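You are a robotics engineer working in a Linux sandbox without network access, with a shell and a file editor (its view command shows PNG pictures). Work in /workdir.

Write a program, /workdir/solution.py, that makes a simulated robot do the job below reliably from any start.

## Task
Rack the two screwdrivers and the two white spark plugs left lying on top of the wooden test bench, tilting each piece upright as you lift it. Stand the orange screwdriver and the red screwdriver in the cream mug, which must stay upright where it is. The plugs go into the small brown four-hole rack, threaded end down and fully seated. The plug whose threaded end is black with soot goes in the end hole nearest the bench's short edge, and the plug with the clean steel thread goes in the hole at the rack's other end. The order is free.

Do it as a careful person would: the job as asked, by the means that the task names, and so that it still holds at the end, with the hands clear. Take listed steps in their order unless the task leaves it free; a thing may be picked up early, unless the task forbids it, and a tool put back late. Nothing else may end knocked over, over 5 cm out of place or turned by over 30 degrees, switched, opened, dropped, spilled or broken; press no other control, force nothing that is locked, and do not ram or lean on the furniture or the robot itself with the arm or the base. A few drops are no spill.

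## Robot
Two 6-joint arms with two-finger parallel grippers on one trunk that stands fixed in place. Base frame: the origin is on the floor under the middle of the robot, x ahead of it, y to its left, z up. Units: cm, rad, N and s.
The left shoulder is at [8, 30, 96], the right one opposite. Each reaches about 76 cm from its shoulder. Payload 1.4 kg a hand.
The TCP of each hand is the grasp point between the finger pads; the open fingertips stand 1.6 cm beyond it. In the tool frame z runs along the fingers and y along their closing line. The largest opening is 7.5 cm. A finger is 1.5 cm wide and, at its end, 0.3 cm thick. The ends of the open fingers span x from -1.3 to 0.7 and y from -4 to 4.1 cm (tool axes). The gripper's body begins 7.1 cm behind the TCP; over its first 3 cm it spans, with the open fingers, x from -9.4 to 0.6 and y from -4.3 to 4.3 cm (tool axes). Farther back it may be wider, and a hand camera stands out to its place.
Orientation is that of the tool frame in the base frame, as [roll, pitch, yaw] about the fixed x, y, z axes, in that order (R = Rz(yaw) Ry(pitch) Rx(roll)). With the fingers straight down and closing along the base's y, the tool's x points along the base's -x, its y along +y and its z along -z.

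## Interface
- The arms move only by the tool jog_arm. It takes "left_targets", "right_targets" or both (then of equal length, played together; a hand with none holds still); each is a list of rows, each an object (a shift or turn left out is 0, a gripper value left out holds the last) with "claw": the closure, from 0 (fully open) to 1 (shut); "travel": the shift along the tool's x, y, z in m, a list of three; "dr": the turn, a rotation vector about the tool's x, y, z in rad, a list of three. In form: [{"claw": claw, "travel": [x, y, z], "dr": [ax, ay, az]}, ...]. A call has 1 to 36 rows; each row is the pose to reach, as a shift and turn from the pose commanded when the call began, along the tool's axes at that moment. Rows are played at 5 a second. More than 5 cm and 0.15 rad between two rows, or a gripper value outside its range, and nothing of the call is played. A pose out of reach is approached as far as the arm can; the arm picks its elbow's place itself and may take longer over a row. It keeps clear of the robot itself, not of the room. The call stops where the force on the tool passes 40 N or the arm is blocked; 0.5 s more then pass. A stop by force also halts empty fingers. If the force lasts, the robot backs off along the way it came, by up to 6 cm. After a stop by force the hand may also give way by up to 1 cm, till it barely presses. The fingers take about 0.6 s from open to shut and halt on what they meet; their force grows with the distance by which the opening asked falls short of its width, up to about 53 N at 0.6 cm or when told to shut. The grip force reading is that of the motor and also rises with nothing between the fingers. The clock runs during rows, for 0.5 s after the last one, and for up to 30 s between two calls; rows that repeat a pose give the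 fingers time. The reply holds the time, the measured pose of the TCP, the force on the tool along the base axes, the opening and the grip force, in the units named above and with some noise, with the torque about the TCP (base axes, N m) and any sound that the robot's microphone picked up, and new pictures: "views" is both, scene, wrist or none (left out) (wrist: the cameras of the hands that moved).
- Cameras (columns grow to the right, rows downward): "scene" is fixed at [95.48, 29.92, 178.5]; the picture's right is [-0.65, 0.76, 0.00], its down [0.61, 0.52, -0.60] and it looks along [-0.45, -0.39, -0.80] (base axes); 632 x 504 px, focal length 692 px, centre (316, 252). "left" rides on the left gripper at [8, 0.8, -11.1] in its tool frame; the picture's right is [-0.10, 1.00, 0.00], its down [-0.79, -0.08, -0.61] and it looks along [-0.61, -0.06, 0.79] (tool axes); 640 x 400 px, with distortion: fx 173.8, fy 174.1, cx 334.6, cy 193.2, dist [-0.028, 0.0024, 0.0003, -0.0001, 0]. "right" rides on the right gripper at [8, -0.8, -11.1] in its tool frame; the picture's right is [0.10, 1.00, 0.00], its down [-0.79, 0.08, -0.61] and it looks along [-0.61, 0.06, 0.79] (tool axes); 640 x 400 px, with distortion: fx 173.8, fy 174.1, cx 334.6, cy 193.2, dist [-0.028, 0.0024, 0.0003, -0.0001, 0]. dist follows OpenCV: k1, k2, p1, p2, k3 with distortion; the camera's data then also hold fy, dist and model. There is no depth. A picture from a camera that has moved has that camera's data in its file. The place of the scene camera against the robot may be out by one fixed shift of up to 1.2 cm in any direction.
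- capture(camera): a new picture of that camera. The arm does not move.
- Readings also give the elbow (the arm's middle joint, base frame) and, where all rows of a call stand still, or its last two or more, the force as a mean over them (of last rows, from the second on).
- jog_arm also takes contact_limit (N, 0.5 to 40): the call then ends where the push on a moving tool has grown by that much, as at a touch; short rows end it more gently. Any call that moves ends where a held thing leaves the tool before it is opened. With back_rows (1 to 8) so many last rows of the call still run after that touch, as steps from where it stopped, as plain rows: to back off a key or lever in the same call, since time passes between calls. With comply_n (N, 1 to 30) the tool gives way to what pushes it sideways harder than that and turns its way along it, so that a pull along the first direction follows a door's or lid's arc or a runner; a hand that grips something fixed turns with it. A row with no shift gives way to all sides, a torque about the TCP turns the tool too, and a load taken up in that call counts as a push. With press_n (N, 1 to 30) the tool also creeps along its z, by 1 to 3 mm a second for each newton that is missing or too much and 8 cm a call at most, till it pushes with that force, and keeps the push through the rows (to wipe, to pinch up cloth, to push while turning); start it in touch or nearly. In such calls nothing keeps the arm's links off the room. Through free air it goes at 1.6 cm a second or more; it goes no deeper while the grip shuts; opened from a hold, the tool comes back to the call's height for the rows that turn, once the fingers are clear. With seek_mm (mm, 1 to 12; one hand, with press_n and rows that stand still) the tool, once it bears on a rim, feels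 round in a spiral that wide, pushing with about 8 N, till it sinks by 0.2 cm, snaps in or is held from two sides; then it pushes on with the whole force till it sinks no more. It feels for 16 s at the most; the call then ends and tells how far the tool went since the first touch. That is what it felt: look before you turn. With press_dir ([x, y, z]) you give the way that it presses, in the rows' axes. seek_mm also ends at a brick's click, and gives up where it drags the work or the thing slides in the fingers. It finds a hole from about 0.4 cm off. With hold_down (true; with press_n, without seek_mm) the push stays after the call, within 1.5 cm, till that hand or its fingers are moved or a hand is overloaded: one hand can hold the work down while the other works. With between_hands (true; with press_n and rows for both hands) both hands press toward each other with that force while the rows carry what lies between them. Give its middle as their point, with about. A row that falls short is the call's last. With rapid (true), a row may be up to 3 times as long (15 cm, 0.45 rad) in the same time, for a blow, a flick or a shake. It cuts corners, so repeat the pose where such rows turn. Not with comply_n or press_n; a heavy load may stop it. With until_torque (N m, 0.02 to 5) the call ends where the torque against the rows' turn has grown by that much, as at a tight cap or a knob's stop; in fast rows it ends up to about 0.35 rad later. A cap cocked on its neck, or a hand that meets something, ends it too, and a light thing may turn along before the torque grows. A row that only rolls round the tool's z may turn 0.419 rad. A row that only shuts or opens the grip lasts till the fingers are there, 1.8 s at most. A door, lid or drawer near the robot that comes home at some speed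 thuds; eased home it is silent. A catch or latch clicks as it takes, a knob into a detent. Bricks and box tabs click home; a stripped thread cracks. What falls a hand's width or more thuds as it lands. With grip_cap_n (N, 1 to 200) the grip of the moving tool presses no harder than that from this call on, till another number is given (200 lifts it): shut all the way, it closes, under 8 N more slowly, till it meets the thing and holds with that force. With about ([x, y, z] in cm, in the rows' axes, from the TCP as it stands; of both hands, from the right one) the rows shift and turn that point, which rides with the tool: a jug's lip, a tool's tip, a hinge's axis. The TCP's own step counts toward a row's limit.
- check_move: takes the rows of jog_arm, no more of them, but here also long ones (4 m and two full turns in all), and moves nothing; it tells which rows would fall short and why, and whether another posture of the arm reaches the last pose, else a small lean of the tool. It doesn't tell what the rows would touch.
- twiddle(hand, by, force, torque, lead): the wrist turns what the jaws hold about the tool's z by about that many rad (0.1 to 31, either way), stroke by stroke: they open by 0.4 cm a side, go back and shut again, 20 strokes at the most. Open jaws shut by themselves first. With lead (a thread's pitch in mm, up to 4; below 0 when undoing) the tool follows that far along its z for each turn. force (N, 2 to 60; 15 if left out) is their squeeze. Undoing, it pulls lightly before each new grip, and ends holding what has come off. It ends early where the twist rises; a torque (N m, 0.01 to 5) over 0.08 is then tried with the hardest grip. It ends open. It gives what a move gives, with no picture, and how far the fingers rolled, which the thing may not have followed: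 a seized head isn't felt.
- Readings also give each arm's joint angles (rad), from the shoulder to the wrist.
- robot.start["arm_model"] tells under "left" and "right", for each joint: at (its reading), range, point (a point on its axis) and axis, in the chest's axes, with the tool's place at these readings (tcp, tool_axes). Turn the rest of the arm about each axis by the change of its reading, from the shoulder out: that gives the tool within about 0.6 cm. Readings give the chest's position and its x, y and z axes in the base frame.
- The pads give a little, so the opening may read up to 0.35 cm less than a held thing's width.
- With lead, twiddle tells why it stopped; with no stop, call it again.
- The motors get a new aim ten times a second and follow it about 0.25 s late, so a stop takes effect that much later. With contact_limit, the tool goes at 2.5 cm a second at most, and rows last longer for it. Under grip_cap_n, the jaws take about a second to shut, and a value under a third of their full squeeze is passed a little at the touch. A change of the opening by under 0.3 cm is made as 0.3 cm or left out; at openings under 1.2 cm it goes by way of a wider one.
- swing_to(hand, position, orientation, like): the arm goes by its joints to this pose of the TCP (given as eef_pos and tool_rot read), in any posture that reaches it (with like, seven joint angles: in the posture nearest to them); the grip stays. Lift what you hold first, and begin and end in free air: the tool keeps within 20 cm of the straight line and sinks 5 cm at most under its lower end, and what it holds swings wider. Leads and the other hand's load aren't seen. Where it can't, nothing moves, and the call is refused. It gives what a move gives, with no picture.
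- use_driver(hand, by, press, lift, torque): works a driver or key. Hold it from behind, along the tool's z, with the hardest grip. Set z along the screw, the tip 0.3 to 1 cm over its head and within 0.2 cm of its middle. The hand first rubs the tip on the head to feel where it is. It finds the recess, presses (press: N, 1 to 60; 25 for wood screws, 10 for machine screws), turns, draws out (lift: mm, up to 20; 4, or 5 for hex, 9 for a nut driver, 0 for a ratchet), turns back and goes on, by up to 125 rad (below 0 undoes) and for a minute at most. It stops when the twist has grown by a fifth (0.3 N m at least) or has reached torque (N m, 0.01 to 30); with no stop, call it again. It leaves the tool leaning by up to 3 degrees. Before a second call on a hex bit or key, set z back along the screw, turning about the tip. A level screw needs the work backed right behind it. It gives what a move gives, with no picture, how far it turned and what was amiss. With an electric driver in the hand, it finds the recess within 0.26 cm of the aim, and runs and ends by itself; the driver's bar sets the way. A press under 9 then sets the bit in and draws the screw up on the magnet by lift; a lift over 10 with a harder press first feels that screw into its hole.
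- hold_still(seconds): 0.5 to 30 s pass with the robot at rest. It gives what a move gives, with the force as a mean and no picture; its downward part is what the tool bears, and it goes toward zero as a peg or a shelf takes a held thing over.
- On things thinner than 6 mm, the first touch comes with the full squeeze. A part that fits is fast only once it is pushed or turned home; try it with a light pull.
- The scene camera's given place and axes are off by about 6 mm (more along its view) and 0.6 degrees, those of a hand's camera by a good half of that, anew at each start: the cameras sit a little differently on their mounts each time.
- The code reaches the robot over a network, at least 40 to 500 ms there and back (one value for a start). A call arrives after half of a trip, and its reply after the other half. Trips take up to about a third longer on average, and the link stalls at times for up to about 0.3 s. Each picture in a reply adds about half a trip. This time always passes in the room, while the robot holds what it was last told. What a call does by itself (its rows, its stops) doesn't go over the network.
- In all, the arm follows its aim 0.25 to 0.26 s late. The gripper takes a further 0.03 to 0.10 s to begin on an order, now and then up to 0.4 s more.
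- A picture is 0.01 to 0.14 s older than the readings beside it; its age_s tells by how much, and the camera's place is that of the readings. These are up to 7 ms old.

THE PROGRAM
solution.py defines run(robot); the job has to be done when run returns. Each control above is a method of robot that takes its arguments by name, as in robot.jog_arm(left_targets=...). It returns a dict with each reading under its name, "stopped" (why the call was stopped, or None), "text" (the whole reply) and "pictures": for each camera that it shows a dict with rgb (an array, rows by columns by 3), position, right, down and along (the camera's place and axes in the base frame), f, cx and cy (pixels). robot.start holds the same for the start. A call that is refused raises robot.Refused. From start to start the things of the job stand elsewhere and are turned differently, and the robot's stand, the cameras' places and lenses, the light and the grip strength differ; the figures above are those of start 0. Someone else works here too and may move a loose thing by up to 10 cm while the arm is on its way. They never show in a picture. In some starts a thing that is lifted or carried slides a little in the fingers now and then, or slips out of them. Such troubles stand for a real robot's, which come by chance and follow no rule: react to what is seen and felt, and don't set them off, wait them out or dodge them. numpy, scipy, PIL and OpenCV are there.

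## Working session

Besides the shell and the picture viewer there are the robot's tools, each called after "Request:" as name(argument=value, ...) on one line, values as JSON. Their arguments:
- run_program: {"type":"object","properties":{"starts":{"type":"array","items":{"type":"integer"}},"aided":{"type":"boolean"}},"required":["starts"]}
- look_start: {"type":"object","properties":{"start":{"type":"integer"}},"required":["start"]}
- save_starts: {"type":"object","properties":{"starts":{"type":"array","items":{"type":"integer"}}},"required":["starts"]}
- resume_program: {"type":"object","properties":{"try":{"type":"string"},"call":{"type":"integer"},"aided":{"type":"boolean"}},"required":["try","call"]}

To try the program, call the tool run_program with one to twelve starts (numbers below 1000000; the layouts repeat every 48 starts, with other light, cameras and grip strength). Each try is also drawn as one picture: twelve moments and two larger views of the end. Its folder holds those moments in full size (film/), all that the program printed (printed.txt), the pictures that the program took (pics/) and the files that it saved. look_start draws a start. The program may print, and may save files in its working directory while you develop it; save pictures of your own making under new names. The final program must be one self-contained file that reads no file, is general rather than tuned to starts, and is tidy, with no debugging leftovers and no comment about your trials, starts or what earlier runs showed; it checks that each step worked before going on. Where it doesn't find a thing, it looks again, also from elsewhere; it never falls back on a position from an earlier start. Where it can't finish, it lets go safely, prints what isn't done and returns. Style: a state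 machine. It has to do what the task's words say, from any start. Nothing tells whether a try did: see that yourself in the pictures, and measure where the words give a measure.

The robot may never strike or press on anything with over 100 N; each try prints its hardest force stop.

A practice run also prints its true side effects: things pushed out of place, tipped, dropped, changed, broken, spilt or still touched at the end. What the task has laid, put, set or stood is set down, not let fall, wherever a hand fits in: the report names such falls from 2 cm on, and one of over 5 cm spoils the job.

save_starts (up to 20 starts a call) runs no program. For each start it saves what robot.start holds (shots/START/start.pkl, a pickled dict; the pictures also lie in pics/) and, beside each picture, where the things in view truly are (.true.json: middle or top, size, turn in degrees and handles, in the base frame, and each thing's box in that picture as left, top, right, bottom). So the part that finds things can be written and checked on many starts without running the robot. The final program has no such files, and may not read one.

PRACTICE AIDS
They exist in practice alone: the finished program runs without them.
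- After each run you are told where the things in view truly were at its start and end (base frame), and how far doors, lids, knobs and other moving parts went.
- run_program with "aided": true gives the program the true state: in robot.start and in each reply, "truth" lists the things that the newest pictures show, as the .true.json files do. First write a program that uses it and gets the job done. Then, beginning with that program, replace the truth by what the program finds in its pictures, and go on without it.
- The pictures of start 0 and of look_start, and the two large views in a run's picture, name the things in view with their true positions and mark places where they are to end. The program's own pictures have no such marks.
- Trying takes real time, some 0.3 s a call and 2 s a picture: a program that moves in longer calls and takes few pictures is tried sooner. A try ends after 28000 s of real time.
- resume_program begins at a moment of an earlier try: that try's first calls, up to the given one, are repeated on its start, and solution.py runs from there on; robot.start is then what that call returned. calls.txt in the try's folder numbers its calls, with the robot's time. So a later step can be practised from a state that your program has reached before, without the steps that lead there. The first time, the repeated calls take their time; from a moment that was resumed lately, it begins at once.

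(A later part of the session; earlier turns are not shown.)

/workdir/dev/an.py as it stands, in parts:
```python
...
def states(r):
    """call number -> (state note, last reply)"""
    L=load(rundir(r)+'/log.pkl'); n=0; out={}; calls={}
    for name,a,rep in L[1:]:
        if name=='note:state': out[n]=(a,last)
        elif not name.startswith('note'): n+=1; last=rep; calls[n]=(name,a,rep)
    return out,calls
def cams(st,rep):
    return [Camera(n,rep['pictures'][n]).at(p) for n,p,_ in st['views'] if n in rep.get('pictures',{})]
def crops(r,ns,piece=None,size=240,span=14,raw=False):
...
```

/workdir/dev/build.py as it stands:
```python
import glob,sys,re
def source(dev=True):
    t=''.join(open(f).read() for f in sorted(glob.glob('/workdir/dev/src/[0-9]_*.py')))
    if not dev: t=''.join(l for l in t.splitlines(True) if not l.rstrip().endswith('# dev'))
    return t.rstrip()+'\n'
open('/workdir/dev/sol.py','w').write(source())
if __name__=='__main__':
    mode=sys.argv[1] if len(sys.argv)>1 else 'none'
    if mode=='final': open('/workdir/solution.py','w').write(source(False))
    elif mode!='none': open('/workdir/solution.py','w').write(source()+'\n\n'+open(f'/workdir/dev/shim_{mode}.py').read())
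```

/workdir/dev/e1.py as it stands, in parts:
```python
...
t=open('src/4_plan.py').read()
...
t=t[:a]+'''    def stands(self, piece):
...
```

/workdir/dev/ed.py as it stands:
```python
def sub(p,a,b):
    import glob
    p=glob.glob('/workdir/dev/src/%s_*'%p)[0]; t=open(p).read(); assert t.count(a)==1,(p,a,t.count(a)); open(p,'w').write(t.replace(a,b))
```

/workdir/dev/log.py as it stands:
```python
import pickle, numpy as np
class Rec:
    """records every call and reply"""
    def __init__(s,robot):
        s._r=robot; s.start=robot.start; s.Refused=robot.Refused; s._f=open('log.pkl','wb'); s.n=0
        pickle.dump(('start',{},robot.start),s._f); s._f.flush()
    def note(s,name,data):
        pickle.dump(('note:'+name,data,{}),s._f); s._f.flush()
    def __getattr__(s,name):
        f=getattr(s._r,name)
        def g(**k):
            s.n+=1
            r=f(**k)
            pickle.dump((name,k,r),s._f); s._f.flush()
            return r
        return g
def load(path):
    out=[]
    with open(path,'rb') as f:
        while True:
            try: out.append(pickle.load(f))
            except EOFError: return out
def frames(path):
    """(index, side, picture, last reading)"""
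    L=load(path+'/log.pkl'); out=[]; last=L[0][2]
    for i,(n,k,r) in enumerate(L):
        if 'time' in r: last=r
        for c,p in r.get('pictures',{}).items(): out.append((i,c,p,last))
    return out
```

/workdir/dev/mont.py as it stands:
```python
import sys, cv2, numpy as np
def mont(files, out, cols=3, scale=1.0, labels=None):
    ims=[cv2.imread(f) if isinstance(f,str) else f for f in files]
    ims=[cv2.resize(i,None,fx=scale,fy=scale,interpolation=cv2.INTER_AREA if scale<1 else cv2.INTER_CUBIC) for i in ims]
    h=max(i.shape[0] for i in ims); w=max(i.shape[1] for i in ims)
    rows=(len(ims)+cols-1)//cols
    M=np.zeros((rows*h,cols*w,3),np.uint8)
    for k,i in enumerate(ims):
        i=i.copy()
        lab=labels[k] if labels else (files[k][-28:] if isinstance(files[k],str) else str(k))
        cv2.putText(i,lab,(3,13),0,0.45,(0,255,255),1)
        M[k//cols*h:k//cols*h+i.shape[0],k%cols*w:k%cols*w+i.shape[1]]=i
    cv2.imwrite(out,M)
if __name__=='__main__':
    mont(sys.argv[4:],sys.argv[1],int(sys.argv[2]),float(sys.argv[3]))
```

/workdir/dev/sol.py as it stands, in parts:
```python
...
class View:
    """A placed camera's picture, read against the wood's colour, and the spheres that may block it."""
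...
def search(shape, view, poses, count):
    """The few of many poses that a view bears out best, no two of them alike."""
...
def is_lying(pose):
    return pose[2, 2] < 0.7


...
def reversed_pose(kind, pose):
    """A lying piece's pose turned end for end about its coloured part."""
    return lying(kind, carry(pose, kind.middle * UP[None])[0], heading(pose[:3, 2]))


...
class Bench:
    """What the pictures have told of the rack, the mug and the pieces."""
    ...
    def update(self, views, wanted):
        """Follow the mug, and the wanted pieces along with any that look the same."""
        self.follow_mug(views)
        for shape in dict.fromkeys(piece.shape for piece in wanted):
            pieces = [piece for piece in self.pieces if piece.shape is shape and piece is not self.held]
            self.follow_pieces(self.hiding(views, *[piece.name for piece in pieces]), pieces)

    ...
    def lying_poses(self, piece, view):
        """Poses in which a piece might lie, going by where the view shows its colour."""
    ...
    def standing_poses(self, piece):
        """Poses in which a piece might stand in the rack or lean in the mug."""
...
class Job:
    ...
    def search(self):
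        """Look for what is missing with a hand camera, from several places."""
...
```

Request:
run_program(starts=[5,8,19,31], aided=true)

```text
start 5: the program ran to its end; ended at 492 s after 186 calls; force stops 0; side effects: none; picture: runs/010_start5/film.png
truly, at the start (base frame, cm): spare spark plug middle [57.0, -21.0, 87.0], turned 1.0 degrees; fourth plug rack hole top [64.5, -3.0, 87.2], turned 0.0 degrees; short screwdriver middle [49.6, -26.5, 87.3], turned 88.0 degrees; mug middle [82.8, -17.5, 90.7], turned 66.0 degrees; short screwdriver middle [56.6, -39.5, 87.3], turned 118.0 degrees; fouled spark plug middle [45.0, -19.1, 87.0], turned 0.0 degrees; first plug rack hole top [49.5, -3.0, 87.2], turned 0.0 degrees; plug tester blast button middle [51.0, 17.2, 91.2], slid to -0.0 (shut 0.0, open 0.5); plug tester power switch middle [59.0, 15.9, 90.0], turned to -0.0 degrees (shut 0.0, open 50.0); plug tester spark button middle [67.0, 17.2, 91.2], slid to -0.0 (shut 0.0, open 0.5)
truly, at the end (base frame, cm): spare spark plug middle [64.5, -3.0, 91.3], turned 105.0 degrees; fourth plug rack hole top [64.5, -3.0, 87.2], turned 0.0 degrees; short screwdriver middle [82.3, -20.6, 94.3], turned 104.0 degrees; mug middle [82.8, -17.5, 90.7], turned 66.0 degrees; short screwdriver middle [81.2, -17.8, 94.4], turned 98.0 degrees; fouled spark plug middle [49.4, -3.0, 91.3], turned 90.0 degrees; first plug rack hole top [49.5, -3.0, 87.2], turned 0.0 degrees; plug tester blast button middle [51.0, 17.2, 91.2], slid to -0.0 (shut 0.0, open 0.5); plug tester power switch middle [59.0, 15.9, 90.0], turned to -0.0 degrees (shut 0.0, open 50.0)
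truly, parts that move: plug tester blast button slides from 0 (shut) to 5 (open) mm: -0 at the start, -0 to -0 on the way, -0 at the end; plug tester power switch turns from 0 (shut) to 50 (open) degrees: -0 at the start, -0 to -0 on the way, -0 at the end; plug tester spark button slides from 0 (shut) to 5 (open) mm: -0 at the start, -0 to -0 on the way, -0 at the end; lamp tester circuit dial turns from 0 (shut) to 135 (open) degrees: 0 at the start, 0 to 0 on the way, 0 at the end; lamp tester power switch turns from 0 (shut) to 50 (open) degrees: -0 at the start, -0 to -0 on the way, -0 at the end; test bench spark plug drawer slides from 0 (shut) to 359 (open) mm: 0 at the start, 0 to 0 on the way, 0 at the end; test bench lamp drawer slides from 0 (shut) to 359 (open) mm: 0 at the start, 0 to 0 on the way, 0 at the end
All four pieces are in place.

start 8: the program ran to its end; ended at 784 s after 352 calls; force stops 0; side effects: none; picture: runs/010_start8/film.png
truly, at the start (base frame, cm): spare spark plug middle [62.0, -1.0, 87.0], turned 1.0 degrees; fourth plug rack hole top [69.5, 17.0, 87.2], turned 0.0 degrees; short screwdriver middle [54.6, -6.5, 87.3], turned 88.0 degrees; mug middle [76.0, -0.5, 90.7], turned 69.0 degrees; short screwdriver middle [56.9, -17.9, 87.3], turned 91.0 degrees; fouled spark plug middle [50.0, 0.9, 87.0], turned 0.0 degrees; first plug rack hole top [54.5, 17.0, 87.2], turned 0.0 degrees; plug tester blast button middle [56.0, 37.2, 91.2], slid to -0.0 (shut 0.0, open 0.5); plug tester power switch middle [64.0, 35.9, 90.0], turned to -0.0 degrees (shut 0.0, open 50.0); plug tester spark button middle [72.0, 37.2, 91.2], slid to -0.0 (shut 0.0, open 0.5); hitch ball middle [77.0, 28.0, 91.4], turned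 0.0 degrees
truly, at the end (base frame, cm): spare spark plug middle [69.3, 17.1, 91.3], turned 61.0 degrees; fourth plug rack hole top [69.5, 17.0, 87.2], turned 0.0 degrees; short screwdriver middle [75.3, -3.4, 94.6], turned 98.0 degrees; mug middle [76.2, -0.2, 90.7], turned 67.0 degrees; short screwdriver middle [76.0, -0.4, 94.3], turned -41.0 degrees; fouled spark plug middle [54.7, 17.1, 91.3], turned 133.0 degrees; first plug rack hole top [54.5, 17.0, 87.2], turned 0.0 degrees; plug tester blast button middle [56.0, 37.2, 91.2], slid to -0.0 (shut 0.0, open 0.5); plug tester power switch middle [64.0, 35.9, 90.0], turned to -0.0 degrees (shut 0.0, open 50.0)
truly, parts that move: plug tester blast button slides from 0 (shut) to 5 (open) mm: -0 at the start, -0 to -0 on the way, -0 at the end; plug tester power switch turns from 0 (shut) to 50 (open) degrees: -0 at the start, -0 to -0 on the way, -0 at the end; plug tester spark button slides from 0 (shut) to 5 (open) mm: -0 at the start, -0 to -0 on the way, -0 at the end; test bench spark plug drawer slides from 0 (shut) to 359 (open) mm: 0 at the start, 0 to 0 on the way, 0 at the end; test bench lamp drawer slides from 0 (shut) to 359 (open) mm: 0 at the start, 0 to 0 on the way, 0 at the end; lamp tester power switch turns from 0 (shut) to 50 (open) degrees: -0 at the start, -0 to -0 on the way, -0 at the end; lamp tester circuit dial turns from 0 (shut) to 135 (open) degrees: 0 at the start, 0 to 0 on the way, 0 at the end
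carry was interrupted: stopped in row 11 (right hand): the held thing left the tool; the commanded pose is now the measured one
grip was interrupted: stopped in row 7 (right hand): the held thing left the tool; the commanded pose is now the measured one
grip was interrupted: stopped in row 7 (right hand): the held thing left the tool; the commanded pose is now the measured one
grip was interrupted: stopped in row 6 (right hand): the held thing left the tool; the commanded pose is now the measured one
carry was interrupted: stopped in row 11 (right hand): the held thing left the tool; the commanded pose is now the measured one
Not done: red screwdriver

start 19: the program ran to its end; ended at 531 s after 222 calls; force stops 0; side effects: none; picture: runs/010_start19/film.png
truly, at the start (base frame, cm): spare spark plug middle [57.0, -1.0, 87.0], turned 1.0 degrees; fourth plug rack hole top [64.5, 17.0, 87.2], turned 0.0 degrees; short screwdriver middle [49.6, -6.5, 87.3], turned 88.0 degrees; mug middle [80.6, 4.1, 90.7], turned -10.0 degrees; short screwdriver middle [61.6, -18.0, 87.3], turned -117.0 degrees; fouled spark plug middle [45.0, 0.9, 87.0], turned 0.0 degrees; first plug rack hole top [49.5, 17.0, 87.2], turned 0.0 degrees; plug tester spark button middle [67.0, 37.2, 91.2], slid to -0.0 (shut 0.0, open 0.5); hitch ball middle [72.0, 28.0, 91.4], turned 0.0 degrees; test bench spark plug drawer middle [70.0, -3.7, 73.8], slid to 0.0 (shut 0.0, open 35.9)
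truly, at the end (base frame, cm): spare spark plug middle [64.6, 17.0, 91.3], turned 53.0 degrees; fourth plug rack hole top [64.5, 17.0, 87.2], turned 0.0 degrees; short screwdriver middle [78.2, 2.7, 94.5], turned 81.0 degrees; mug middle [80.6, 4.1, 90.7], turned -11.0 degrees; short screwdriver middle [78.3, 5.6, 94.2], turned 14.0 degrees; fouled spark plug middle [49.7, 17.1, 91.3], turned 134.0 degrees; first plug rack hole top [49.5, 17.0, 87.2], turned 0.0 degrees; plug tester blast button middle [51.0, 37.2, 91.2], slid to -0.0 (shut 0.0, open 0.5); plug tester power switch middle [59.0, 35.9, 90.0], turned to -0.0 degrees (shut 0.0, open 50.0); plug tester spark button middle [67.0, 37.2, 91.2], slid to -0.0 (shut 0.0, open 0.5)
truly, parts that move: plug tester spark button slides from 0 (shut) to 5 (open) mm: -0 at the start, -0 to -0 on the way, -0 at the end; test bench spark plug drawer slides from 0 (shut) to 359 (open) mm: 0 at the start, 0 to 0 on the way, 0 at the end; plug tester blast button slides from 0 (shut) to 5 (open) mm: -0 at the start, -0 to -0 on the way, -0 at the end; plug tester power switch turns from 0 (shut) to 50 (open) degrees: -0 at the start, -0 to -0 on the way, -0 at the end; lamp tester power switch turns from 0 (shut) to 50 (open) degrees: -0 at the start, -0 to -0 on the way, -0 at the end; lamp tester circuit dial turns from 0 (shut) to 135 (open) degrees: 0 at the start, 0 to 0 on the way, 0 at the end
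All four pieces are in place.

start 31: the program ran to its end; ended at 282 s after 121 calls; force stops 0; side effects: none; picture: runs/010_start31/film.png
truly, at the start (base frame, cm): spare spark plug middle [57.0, -21.0, 87.0], turned 1.0 degrees; fourth plug rack hole top [64.5, -3.0, 87.2], turned 0.0 degrees; short screwdriver middle [49.6, -26.5, 87.3], turned 88.0 degrees; mug middle [83.7, -19.8, 90.7], turned -33.0 degrees; short screwdriver middle [56.0, -36.6, 87.3], turned 135.0 degrees; fouled spark plug middle [45.0, -19.1, 87.0], turned 0.0 degrees; first plug rack hole top [49.5, -3.0, 87.2], turned 0.0 degrees; plug tester blast button middle [51.0, 17.2, 91.2], slid to -0.0 (shut 0.0, open 0.5); plug tester power switch middle [59.0, 15.9, 90.0], turned to -0.0 degrees (shut 0.0, open 50.0); plug tester spark button middle [67.0, 17.2, 91.2], slid to -0.0 (shut 0.0, open 0.5)
truly, at the end (base frame, cm): spare spark plug middle [64.5, -2.9, 91.3], turned 106.0 degrees; fourth plug rack hole top [64.5, -3.0, 87.2], turned 0.0 degrees; short screwdriver middle [82.8, -20.0, 94.2], turned 74.0 degrees; mug middle [83.7, -19.8, 90.7], turned -33.0 degrees; short screwdriver middle [82.0, -17.0, 94.5], turned 167.0 degrees; fouled spark plug middle [49.4, -2.9, 91.3], turned 90.0 degrees; first plug rack hole top [49.5, -3.0, 87.2], turned 0.0 degrees; plug tester blast button middle [51.0, 17.2, 91.2], slid to -0.0 (shut 0.0, open 0.5); plug tester power switch middle [59.0, 15.9, 90.0], turned to -0.0 degrees (shut 0.0, open 50.0)
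truly, parts that move: plug tester blast button slides from 0 (shut) to 5 (open) mm: -0 at the start, -0 to -0 on the way, -0 at the end; plug tester power switch turns from 0 (shut) to 50 (open) degrees: -0 at the start, -0 to -0 on the way, -0 at the end; plug tester spark button slides from 0 (shut) to 5 (open) mm: -0 at the start, -0 to -0 on the way, -0 at the end; lamp tester power switch turns from 0 (shut) to 50 (open) degrees: -0 at the start, -0 to -0 on the way, -0 at the end; lamp tester circuit dial turns from 0 (shut) to 135 (open) degrees: 0 at the start, 0 to 0 on the way, 0 at the end
All four pieces are in place.
```

```bash
cd /workdir/runs/010_start8; grep -E "^[0-9]+ (grasp|width|setdown|short|sunk|held|STATE (recover|search))" notes.txt | cut -c1-170; tail -30 notes.txt | cut -c1-260
```

```text
29 grasp red screwdriver right 9.84 [0.81 0.   0.59] [-0.44 -0.   10.67] 5.20
38 width 2.91
40 held [ 0.11 -0.04 -0.47] 0.50
40 setdown False 9.82 [ 42.   -24.89  87.4 ] [0.5  0.87 0.  ]
42 held [ 0.   -0.05  0.05] 0.07
44 held [ 0.02 -0.06 -0.  ] 0.06
45 sunk 0.11
45 short [-0.01 -0.06  0.11]
52 grasp red screwdriver right 0.70 [0.99 0.   0.14] [-0.5   0.   13.06] 5.20
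61 width 2.91
63 held [ 0.19 -0.09 -0.02] 0.20
63 setdown True 0.54 [74.97  0.68 87.3 ] [ 0.11 -0.41  0.91]
64 STATE recover red screwdriver right
69 grasp orange screwdriver right 9.78 [ 0.81 -0.    0.59] [-0.44  0.   10.67] 5.20
77 width 2.91
79 held [-0.09 -0.1   0.09] 0.16
79 setdown False 9.77 [ 42.   -24.89  87.4 ] [0.5  0.87 0.  ]
81 held [-0.25 -0.12  0.1 ] 0.29
83 held [ 0.09 -0.05 -0.04] 0.23
84 sunk 0.14
84 short [ 0.09 -0.01  0.14]
91 grasp orange screwdriver right 0.69 [0.99 0.   0.14] [-0.5   0.   13.06] 5.20
98 width 2.94
99 STATE recover orange screwdriver right
104 grasp orange screwdriver right 0.73 [ 0.99 -0.    0.14] [-0.5   0.   13.06] 5.20
112 width 2.91
113 STATE recover orange screwdriver right
118 grasp orange screwdriver right 0.68 [0.99 0.   0.14] [-0.5  -0.   13.06] 5.20
125 width 2.91
127 held [ 0.16 -0.08 -0.06] 0.18
127 setdown True 0.85 [74.98  0.68 87.3 ] [ 0.11 -0.41  0.91]
129 held [-0.13 -0.01 -0.52] 0.54
132 held [ 0.03  0.04 -0.41] 0.42
133 sunk 0.49
134 sunk 0.06
134 short [0.13 0.14 0.06]
141 grasp red screwdriver right 12.63 [ 0.81 -0.    0.59] [-0.44  0.   10.67] 5.20
150 width 2.91
152 held [-0.04  0.01 -0.01] 0.12
152 setdown False 12.60 [ 42.   -24.89  87.4 ] [0.5  0.87 0.  ]
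154 held [-0.08 -0.05 -0.06] 0.11
156 held [-0.14 -0.06 -0.15] 0.27
157 sunk 0.18
158 sunk 0.01
158 short [0.2  0.08 0.01]
165 grasp red screwdriver right 3.17 [ 0.99 -0.    0.14] [-0.5   0.   13.06] 5.20
174 width 2.94
175 STATE recover red screwdriver right
180 grasp red screwdriver right 3.15 [ 0.99 -0.    0.14] [-0.5   0.   13.06] 5.20
187 width 2.91
189 held [ 0.02 -0.02  0.07] 0.10
189 setdown True 3.03 [74.51 -2.11 87.3 ] [-0.03  0.15  0.99]
191 held [-0.03 -0.02 -0.25] 0.26
196 held [ 0.01 -0.   -0.38] 0.39
198 held [-0.02 -0.06 -0.26] 0.27
199 sunk 0.67
200 sunk -0.27
200 short [ 0.03  0.18 -0.27]
207 grasp clean plug right 18.51 [ 0.74  0.33 -0.59] [-1.26 -0.56  4.33] 3.00
216 width 1.95
218 held [-0.1  -0.06  0.22] 0.24
218 setdown False 9.62 [52.33 10.5  87.14] [-0.87 -0.5   0.  ]
220 held [ 0.03 -0.02  0.04] 0.05
222 held [-0.03 -0.02  0.03] 0.05
223 sunk 0.24
224 sunk 0.27
225 sunk 0.29
225 short [0.51 0.45 0.29]
232 grasp clean plug left 2.36 [ 0.81  0.   -0.59] [-0.88  0.    6.05] 3.80
241 width 1.17
243 held [-0.12  0.    0.  ] 0.11
243 setdown True 0.00 [69.47 17.67 87.2 ] [0. 0. 1.]
246 held [-0.2  -0.06 -0.08] 0.21
251 held [-0.22 -0.08 -0.08] 0.22
256 held [-0.24 -0.07 -0.11] 0.26
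257 sunk -0.06
257 short [ 0.05  0.   -0.06]
264 grasp sooty plug right 6.03 [ 0.86 -0.   -0.52] [-0.89  0.    5.96] 3.80
271 width 1.11
273 held [-0.1   0.07 -0.03] 0.14
273 setdown True 0.02 [54.47 17.67 87.2 ] [0. 0. 1.]
274 STATE recover sooty plug right
279 grasp sooty plug left 5.02 [ 0.86  0.25 -0.44] [-1.3  -0.37  5.87] 3.00
289 width 1.08
291 held [ 0.04 -0.03  0.11] 0.14
291 setdown True 0.00 [54.47 17.67 87.2 ] [0. 0. 1.]
293 held [ 0.08 -0.05  0.01] 0.09
296 held [ 0.14 -0.04  0.02] 0.14
297 sunk -0.09
297 short [ 0.09  0.01 -0.09]
304 grasp orange screwdriver right 2.11 [ 0.99 -0.    0.14] [-0.5   0.   13.06] 5.20
311 width 2.52
313 held [ 0.33 -0.12 -0.42] 0.55
313 setdown True 2.00 [75.11  0.98 87.3 ] [ 0.11 -0.41  0.91]
315 held [ 0.36 -0.17 -0.48] 0.62
317 held [ 0.36 -0.11 -0.5 ] 0.62
318 sunk 0.24
319 sunk 0.13
319 short [ 0.31 -0.37  0.13]
326 grasp orange screwdriver right 3.62 [ 1.   -0.   -0.03] [-0.48  0.   13.24] 5.20
336 width 2.55
338 held [-0.31 -0.1   0.24] 0.40
338 setdown True 3.49 [75.66  1.05 87.3 ] [-0.   -0.42  0.91]
340 held [-0.41 -0.1  -0.24] 0.48
342 held [-0.32 -0.12 -0.43] 0.54
343 sunk 0.62
344 sunk 0.45
345 sunk 0.22
345 short [ 0.41 -0.12  0.22]
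339 STATE align orange screwdriver right
340 bench False [0.55 6.62] [-0.13  0.14  0.  ] [-0.05 -0.06 -0.06]
340 held [-0.41 -0.1  -0.24] 0.48
340 mug [75.64 -1.22 95.5 ] [0.63 0.07 0.73]
340 cpu 150.43 [[ora [ 75.6  -3.6 100.2] False] [red [73.1  2.4 87.3] False] [cle [69.3 17.6 87.3] True] [soo [54.6 17.6 87.2] True]]
340 off [-0.04 -0.29  3.37]
341 settle [-0.1  -0.07 -0.31]
342 bench False [0.55 6.62] [-0.13  0.14  0.  ] [-0.05 -0.06 -0.06]
342 held [-0.32 -0.12 -0.43] 0.54
342 mug [75.65 -1.24 95.5 ] [0.62 0.10 0.76]
342 cpu 151.15 [[ora [75.7 -3.3 97.2] False] [red [73.1  2.4 87.3] False] [cle [69.3 17.6 87.3] True] [soo [54.6 17.6 87.2] True]]
342 off [0.09 0.09 0.32]
342 STATE lower orange screwdriver right
343 sunk 0.62
344 sunk 0.45
345 sunk 0.22
345 short [ 0.41 -0.12  0.22]
345 STATE release orange screwdriver right
349 bench False [-0.22 -0.20] [-0.13  0.14  0.  ] [-0.05 -0.06 -0.06]
349 mug [75.69 -1.29 95.5 ] [0.62 0.66 0.72]
349 1 [[[74.40 0.90 87.30] 0.91] [[78.10 -6.00 88.50] 0.54] [[78.30 1.50 87.00] 0.66]]
349 cpu 152.03 [[ora [74.4  0.9 87.3] True] [red [73.1  2.4 87.3] False] [cle [69.3 17.6 87.3] True] [soo [54.6 17.6 87.2] True]]
349 STATE look orange screwdriver right
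352 mug [75.67 -1.26 95.5 ] [0.66 0.72]
352 1 [[[74.30 1.20 87.40] 0.85] [[76.80 -4.80 87.40] 0.44]]
352 0 [[[73.40 2.40 87.30] 0.67] [[77.70 24.70 87.30] 0.53] [[73.40 2.40 87.30] 0.52] [[73.40 2.40 87.30] 0.52] [[77.70 24.70 87.30] 0.53]]
352 2 [[[69.40 17.60 87.30] 1.10] [[54.60 17.70 87.20] 1.07] [[50.20 27.90 87.00] 0.93] [[66.90 28.20 87.00] 0.91] [[53.70 20.20 87.00] 0.93] [[68.70 19.90 87.00] 0.93]]
352 shades [None None]
352 cpu 152.75 [[ora [74.3  1.2 87.4] True] [red [73.4  2.4 87.3] False] [cle [69.4 17.6 87.3] True] [soo [54.6 17.7 87.2] True]]
352 STATE choose orange screwdriver right
```

View /workdir/runs/010_start8/film.png

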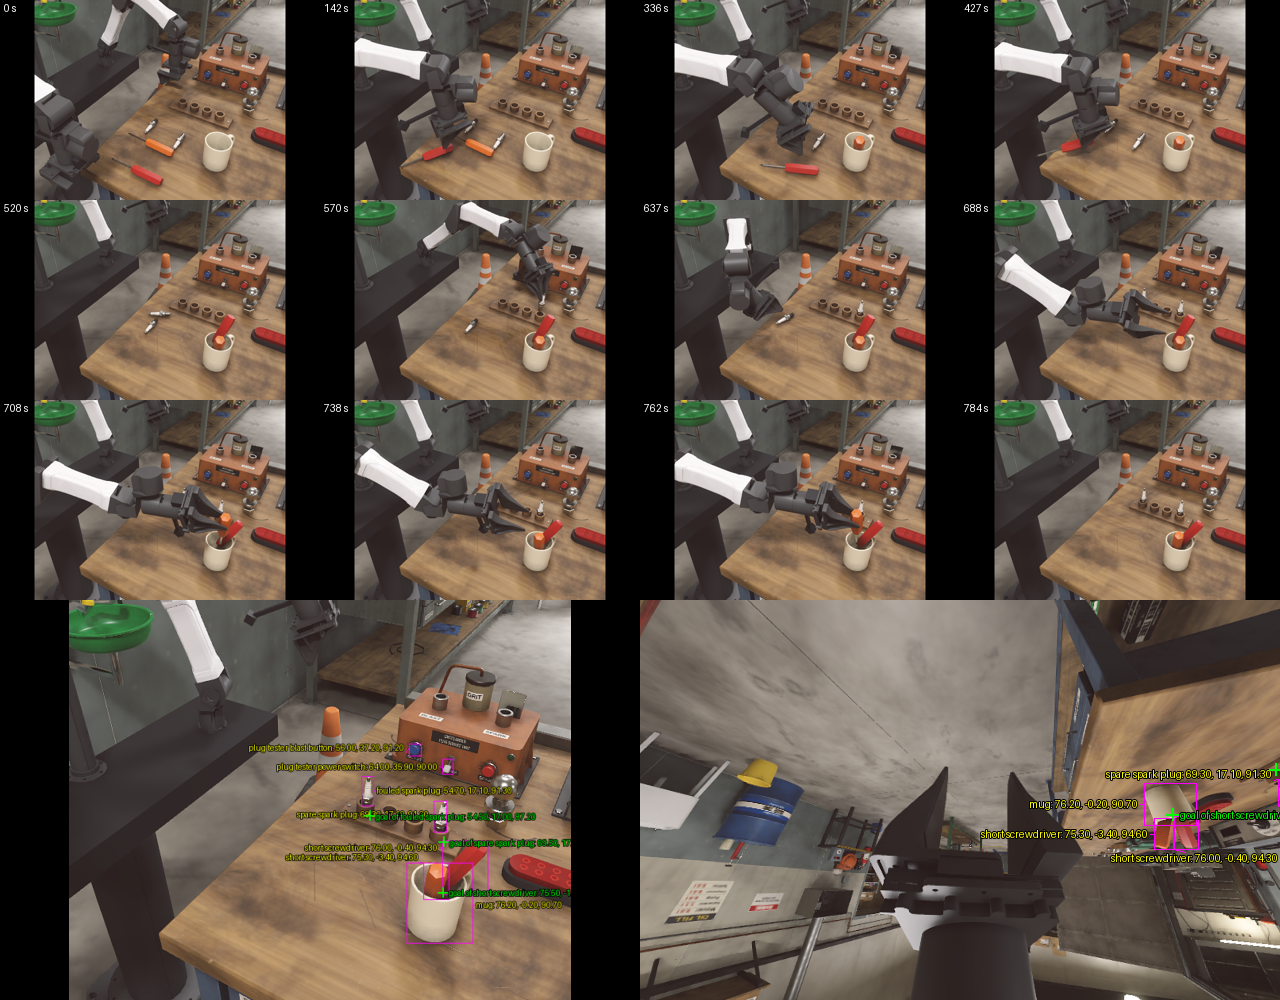

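```bash
cd /workdir/runs/010_start8; grep -nE "^(20[0-9]|21[0-5]|22[6-9]|23[0-2]|26[0-4]|27[4-9]|30[0-4]) (0 |1 |cpu|mug)" notes.txt | cut -c1-260
```

```text
356:204 mug [75.58 -1.58 95.5 ] [0.64 0.68 0.73]
357:204 0 [[[74.10 -1.80 86.80] 0.41] [[72.90 26.00 87.30] 0.43] [[72.60 2.40 87.30] 0.61] [[72.60 2.40 87.30] 0.61] [[72.90 26.00 87.30] 0.43]]
358:204 cpu 92.46 [[ora [74.9  1.3 87.6] True] [red [72.6  2.4 87.3] False] [cle [62.2  3.7 87. ] False] [soo [50.1  5.6 87. ] False]]
360:207 mug [75.57 -1.57 95.5 ] [0.59 0.69]
361:207 1 [[[74.90 1.50 87.70] 0.78] [[75.00 1.30 87.10] 0.62]]
362:207 0 [[[72.50 2.40 87.30] 0.75] [[72.30 25.80 87.30] 0.47] [[72.50 2.50 87.30] 0.69] [[72.50 2.50 87.30] 0.69] [[72.30 25.80 87.30] 0.47]]
365:207 cpu 93.34 [[ora [74.9  1.5 87.7] True] [red [72.5  2.4 87.3] False] [cle [62.2  3.7 87. ] False] [soo [50.1  5.6 87. ] False]]
370:210 mug [75.36 -1.74 95.5 ] [0.55 0.56 0.63]
373:210 cpu 96.17 [[ora [74.9  1.5 87.7] True] [red [72.5  2.4 87.3] False] [cle [62.1  3.7 87. ] False] [soo [50.   5.5 87. ] False]]
375:212 mug [75.58 -1.59 95.5 ] [0.59 0.59 0.69]
378:212 cpu 97.84 [[ora [74.9  1.5 87.7] True] [red [72.5  2.4 87.3] False] [cle [62.3  3.7 87. ] False] [soo [50.1  5.6 87. ] False]]
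409:229 mug [75.57 -1.57 95.5 ] [0.59 0.11 0.69]
412:229 cpu 103.14 [[ora [74.9  1.5 87.7] True] [red [72.5  2.4 87.3] False] [cle [52.8 10.9 87. ] False] [soo [50.   5.5 87. ] False]]
414:232 mug [75.57 -1.57 95.5 ] [0.59 0.69]
415:232 1 [[[74.90 1.50 87.80] 0.78] [[75.00 1.30 87.10] 0.62]]
416:232 0 [[[72.50 2.40 87.30] 0.74] [[72.80 26.00 87.30] 0.43] [[72.60 2.40 87.30] 0.69] [[72.60 2.40 87.30] 0.69] [[72.80 26.00 87.30] 0.43]]
419:232 cpu 104.20 [[ora [74.9  1.5 87.8] True] [red [72.5  2.4 87.3] False] [cle [52.8 10.8 87. ] False] [soo [50.1  5.6 87. ] False]]
470:261 mug [75.57 -1.57 95.5 ] [0.60 0.61 0.70]
473:261 cpu 116.30 [[ora [74.9  1.5 87.8] True] [red [72.5  2.4 87.3] False] [cle [69.4 17.6 87.2] True] [soo [50.   5.6 87. ] False]]
475:264 mug [75.57 -1.57 95.5 ] [0.59 0.69]
476:264 1 [[[74.90 1.50 87.80] 0.78] [[75.00 1.30 87.10] 0.62]]
477:264 0 [[[72.50 2.40 87.30] 0.74] [[72.80 25.90 87.30] 0.43] [[72.60 2.40 87.30] 0.69] [[72.60 2.40 87.30] 0.69] [[72.80 25.90 87.30] 0.43]]
480:264 cpu 117.31 [[ora [74.9  1.5 87.8] True] [red [72.5  2.4 87.3] False] [cle [69.3 17.5 87.2] True] [soo [50.1  5.6 87. ] False]]
505:279 mug [75.57 -1.57 95.5 ] [0.59 0.69]
506:279 1 [[[74.90 1.50 87.80] 0.78] [[75.00 1.30 87.10] 0.62]]
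507:279 0 [[[72.50 2.40 87.30] 0.75] [[72.80 26.00 87.30] 0.43] [[72.50 2.40 87.30] 0.69] [[72.50 2.40 87.30] 0.69] [[72.80 26.00 87.30] 0.43]]
510:279 cpu 124.35 [[ora [74.9  1.5 87.8] True] [red [72.5  2.4 87.3] False] [cle [69.3 17.5 87.2] True] [soo [47.3  7.6 87. ] False]]
553:301 mug [75.57 -1.57 95.5 ] [0.59 0.04 0.69]
556:301 cpu 133.71 [[ora [74.9  1.5 87.8] True] [red [72.5  2.4 87.3] False] [cle [69.4 17.5 87.3] True] [soo [54.5 17.5 87.1] True]]
558:304 mug [75.57 -1.57 95.5 ] [0.59 0.69]
559:304 1 [[[74.90 1.50 87.80] 0.78] [[75.00 1.30 87.10] 0.62]]
560:304 0 [[[72.50 2.40 87.30] 0.75] [[72.60 2.40 87.30] 0.69] [[72.60 2.40 87.30] 0.69]]
563:304 cpu 134.80 [[ora [74.9  1.5 87.8] True] [red [72.5  2.4 87.3] False] [cle [69.4 17.6 87.3] True] [soo [54.5 17.6 87.2] True]]
```

```bash
cd /workdir/dev; cat > /tmp/a.py <<'E'
import sys; sys.path.insert(0,'/workdir/dev')
from an import *
S,C=states('010_start8')
for n in (198,204,207):
    st,rep=S[n]
    print(n,[ (k,None if p is None else (p[:3,3],p[:3,2])) for k,p,_ in st['pieces'] if 'screw' in k], st['rim'])
    print([ (t['name'],t.get('centre'),t.get('tilt'),t.get('size')) for t in rep['truth'] if 'screw' in t['name'] or 'mug' in t['name']])
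ims,lab=crops('010_start8',[198,204,207],'red',320,26)
mont(ims,'m1.png',3,1,lab)
E
python /tmp/a.py
```

```text
198 [('orange screwdriver', (array([74.9 ,  1.33, 87.64]), array([ 0.14, -0.53,  0.84]))), ('red screwdriver', (array([74.21, -0.7 , 96.79]), array([-0.03,  0.16,  0.99])))] [75.57 -1.59 95.5 ]
[('short screwdriver', [75.8, -3.3, 94.2], 77, [3.0, 17.0, 2.6]), ('mug', [76.0, -0.5, 90.7], 0, [11.6, 7.8, 9.5]), ('short screwdriver', [73.8, 0.1, 104.8], 92, [3.0, 17.0, 2.6])]
204 [('orange screwdriver', (array([74.9 ,  1.33, 87.64]), array([ 0.14, -0.53,  0.84]))), ('red screwdriver', (array([72.56,  2.45, 87.3 ]), array([0.01, 1.  , 0.  ])))] [75.58 -1.58 95.5 ]
[('short screwdriver', [75.9, -3.3, 94.2], 77, [3.0, 17.0, 2.6]), ('mug', [76.0, -0.5, 90.7], 0, [11.6, 7.8, 9.5]), ('short screwdriver', [74.6, -0.6, 94.6], 114, [3.0, 17.0, 2.6])]
207 [('orange screwdriver', (array([74.91,  1.48, 87.73]), array([ 0.14, -0.54,  0.83]))), ('red screwdriver', (array([72.53,  2.45, 87.3 ]), array([0.01, 1.  , 0.  ])))] [75.57 -1.57 95.5 ]
[('short screwdriver', [75.9, -3.3, 94.2], 77, [3.0, 17.0, 2.6]), ('mug', [76.0, -0.5, 90.7], 0, [11.6, 7.8, 9.5]), ('short screwdriver', [74.6, -0.6, 94.6], 114, [3.0, 17.0, 2.6])]
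```

View /workdir/dev/m1.png

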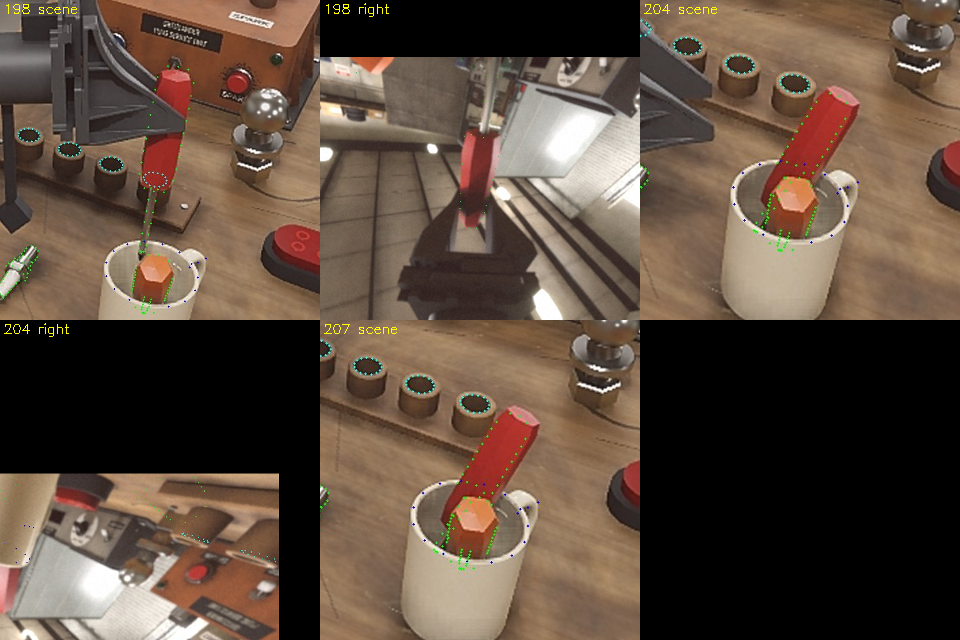

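```bash
cd /workdir/dev; cp -r src src_v2; cat ed.py; cat > /tmp/e.py <<'E'
import sys; sys.path.insert(0,'/workdir/dev')
from ed import sub
sub(6,'''            poses = self.lying_poses(sample_piece, view)
            if any(piece.tries for piece in pieces):
                poses = np.r_[poses, self.standing_poses(sample_piece)]
            poses = search(shape, view, poses, len(pieces) + 1)
            poses += [reversed_pose(sample_piece.kind, pose) for pose in poses if is_lying(pose)]
''','''            poses = search(shape, view, self.lying_poses(sample_piece, view), len(pieces) + 1)
            poses += [reversed_pose(sample_piece.kind, pose) for pose in poses]
            if any(piece.tries for piece in pieces):
                poses = search(shape, view, self.standing_poses(sample_piece), 2) + poses
''')
E
python /tmp/e.py; cat > /tmp/a.py <<'E'
import sys; sys.path.insert(0,'/workdir/dev')
from an import *
import sol
sol.note=lambda *a: print('   ',*a)
S,C=states('010_start8')
for n in (204,207,232,352):
    st,rep=S[n]
    b=Bench(); b.rack=st['rack']; b.rim=st['rim']; b.handle=st['handle']
    for p,(k,pose,pl) in zip(b.pieces,st['pieces']): p.pose=pose; p.placed=pl; p.tries=1
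    b.pieces[1].pose=None
    views=[]
    for c,(nm,pose,bl) in zip(cams(st,rep),st['views']):
        v=View(c,st['wood'][nm]); v.blockers=bl; views.append(v)
    b.update(views,[b.pieces[1]])
    print(n,b.pieces[1].pose[:3,3],b.pieces[1].pose[:3,2],b.pieces[1].placed)
E
python /tmp/a.py
```

```text
def sub(p,a,b):
    import glob
    p=glob.glob('/workdir/dev/src/%s_*'%p)[0]; t=open(p).read(); assert t.count(a)==1,(p,a,t.count(a)); open(p,'w').write(t.replace(a,b))
    mug [75.57 -1.57 95.5 ] [0.5940925478935242, 0.5940979719161987, 0.6941605567932129]
    0 [([72.7, -4.3, 86.9], 0.78), ([72.9, 26.0, 87.3], 0.43), ([72.6, 2.4, 87.3], 0.61), ([72.6, 2.4, 87.3], 0.61), ([72.9, 26.0, 87.3], 0.43)]
204 [72.75 -4.27 86.91] [0.23 0.42 0.88] True
    mug [75.57 -1.57 95.5 ] [0.5921362638473511, 0.6914764027846487]
    0 [([72.9, -4.8, 87.5], 0.78), ([72.3, 25.8, 87.3], 0.47), ([72.5, 2.5, 87.3], 0.69), ([72.5, 2.5, 87.3], 0.69), ([72.3, 25.8, 87.3], 0.47)]
207 [72.91 -4.82 87.51] [0.21 0.53 0.82] True
    mug [75.57 -1.57 95.5 ] [0.5869166254997253, 0.6884766578674316]
    0 [([72.9, -4.8, 87.5], 0.78), ([72.8, 26.0, 87.3], 0.43), ([72.6, 2.4, 87.3], 0.69), ([72.6, 2.4, 87.3], 0.69), ([72.8, 26.0, 87.3], 0.43)]
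232 [72.92 -4.82 87.51] [0.21 0.53 0.82] True
    mug [75.68 -1.26 95.5 ] [0.6241802374521891, 0.7242478556103176]
    0 [([73.0, -3.0, 87.0], 0.5), ([77.7, 24.7, 87.3], 0.53), ([73.4, 2.4, 87.3], 0.52), ([73.4, 2.4, 87.3], 0.52), ([77.7, 24.7, 87.3], 0.53)]
352 [77.66 24.65 87.3 ] [-0.18 -0.98  0.  ] False
```

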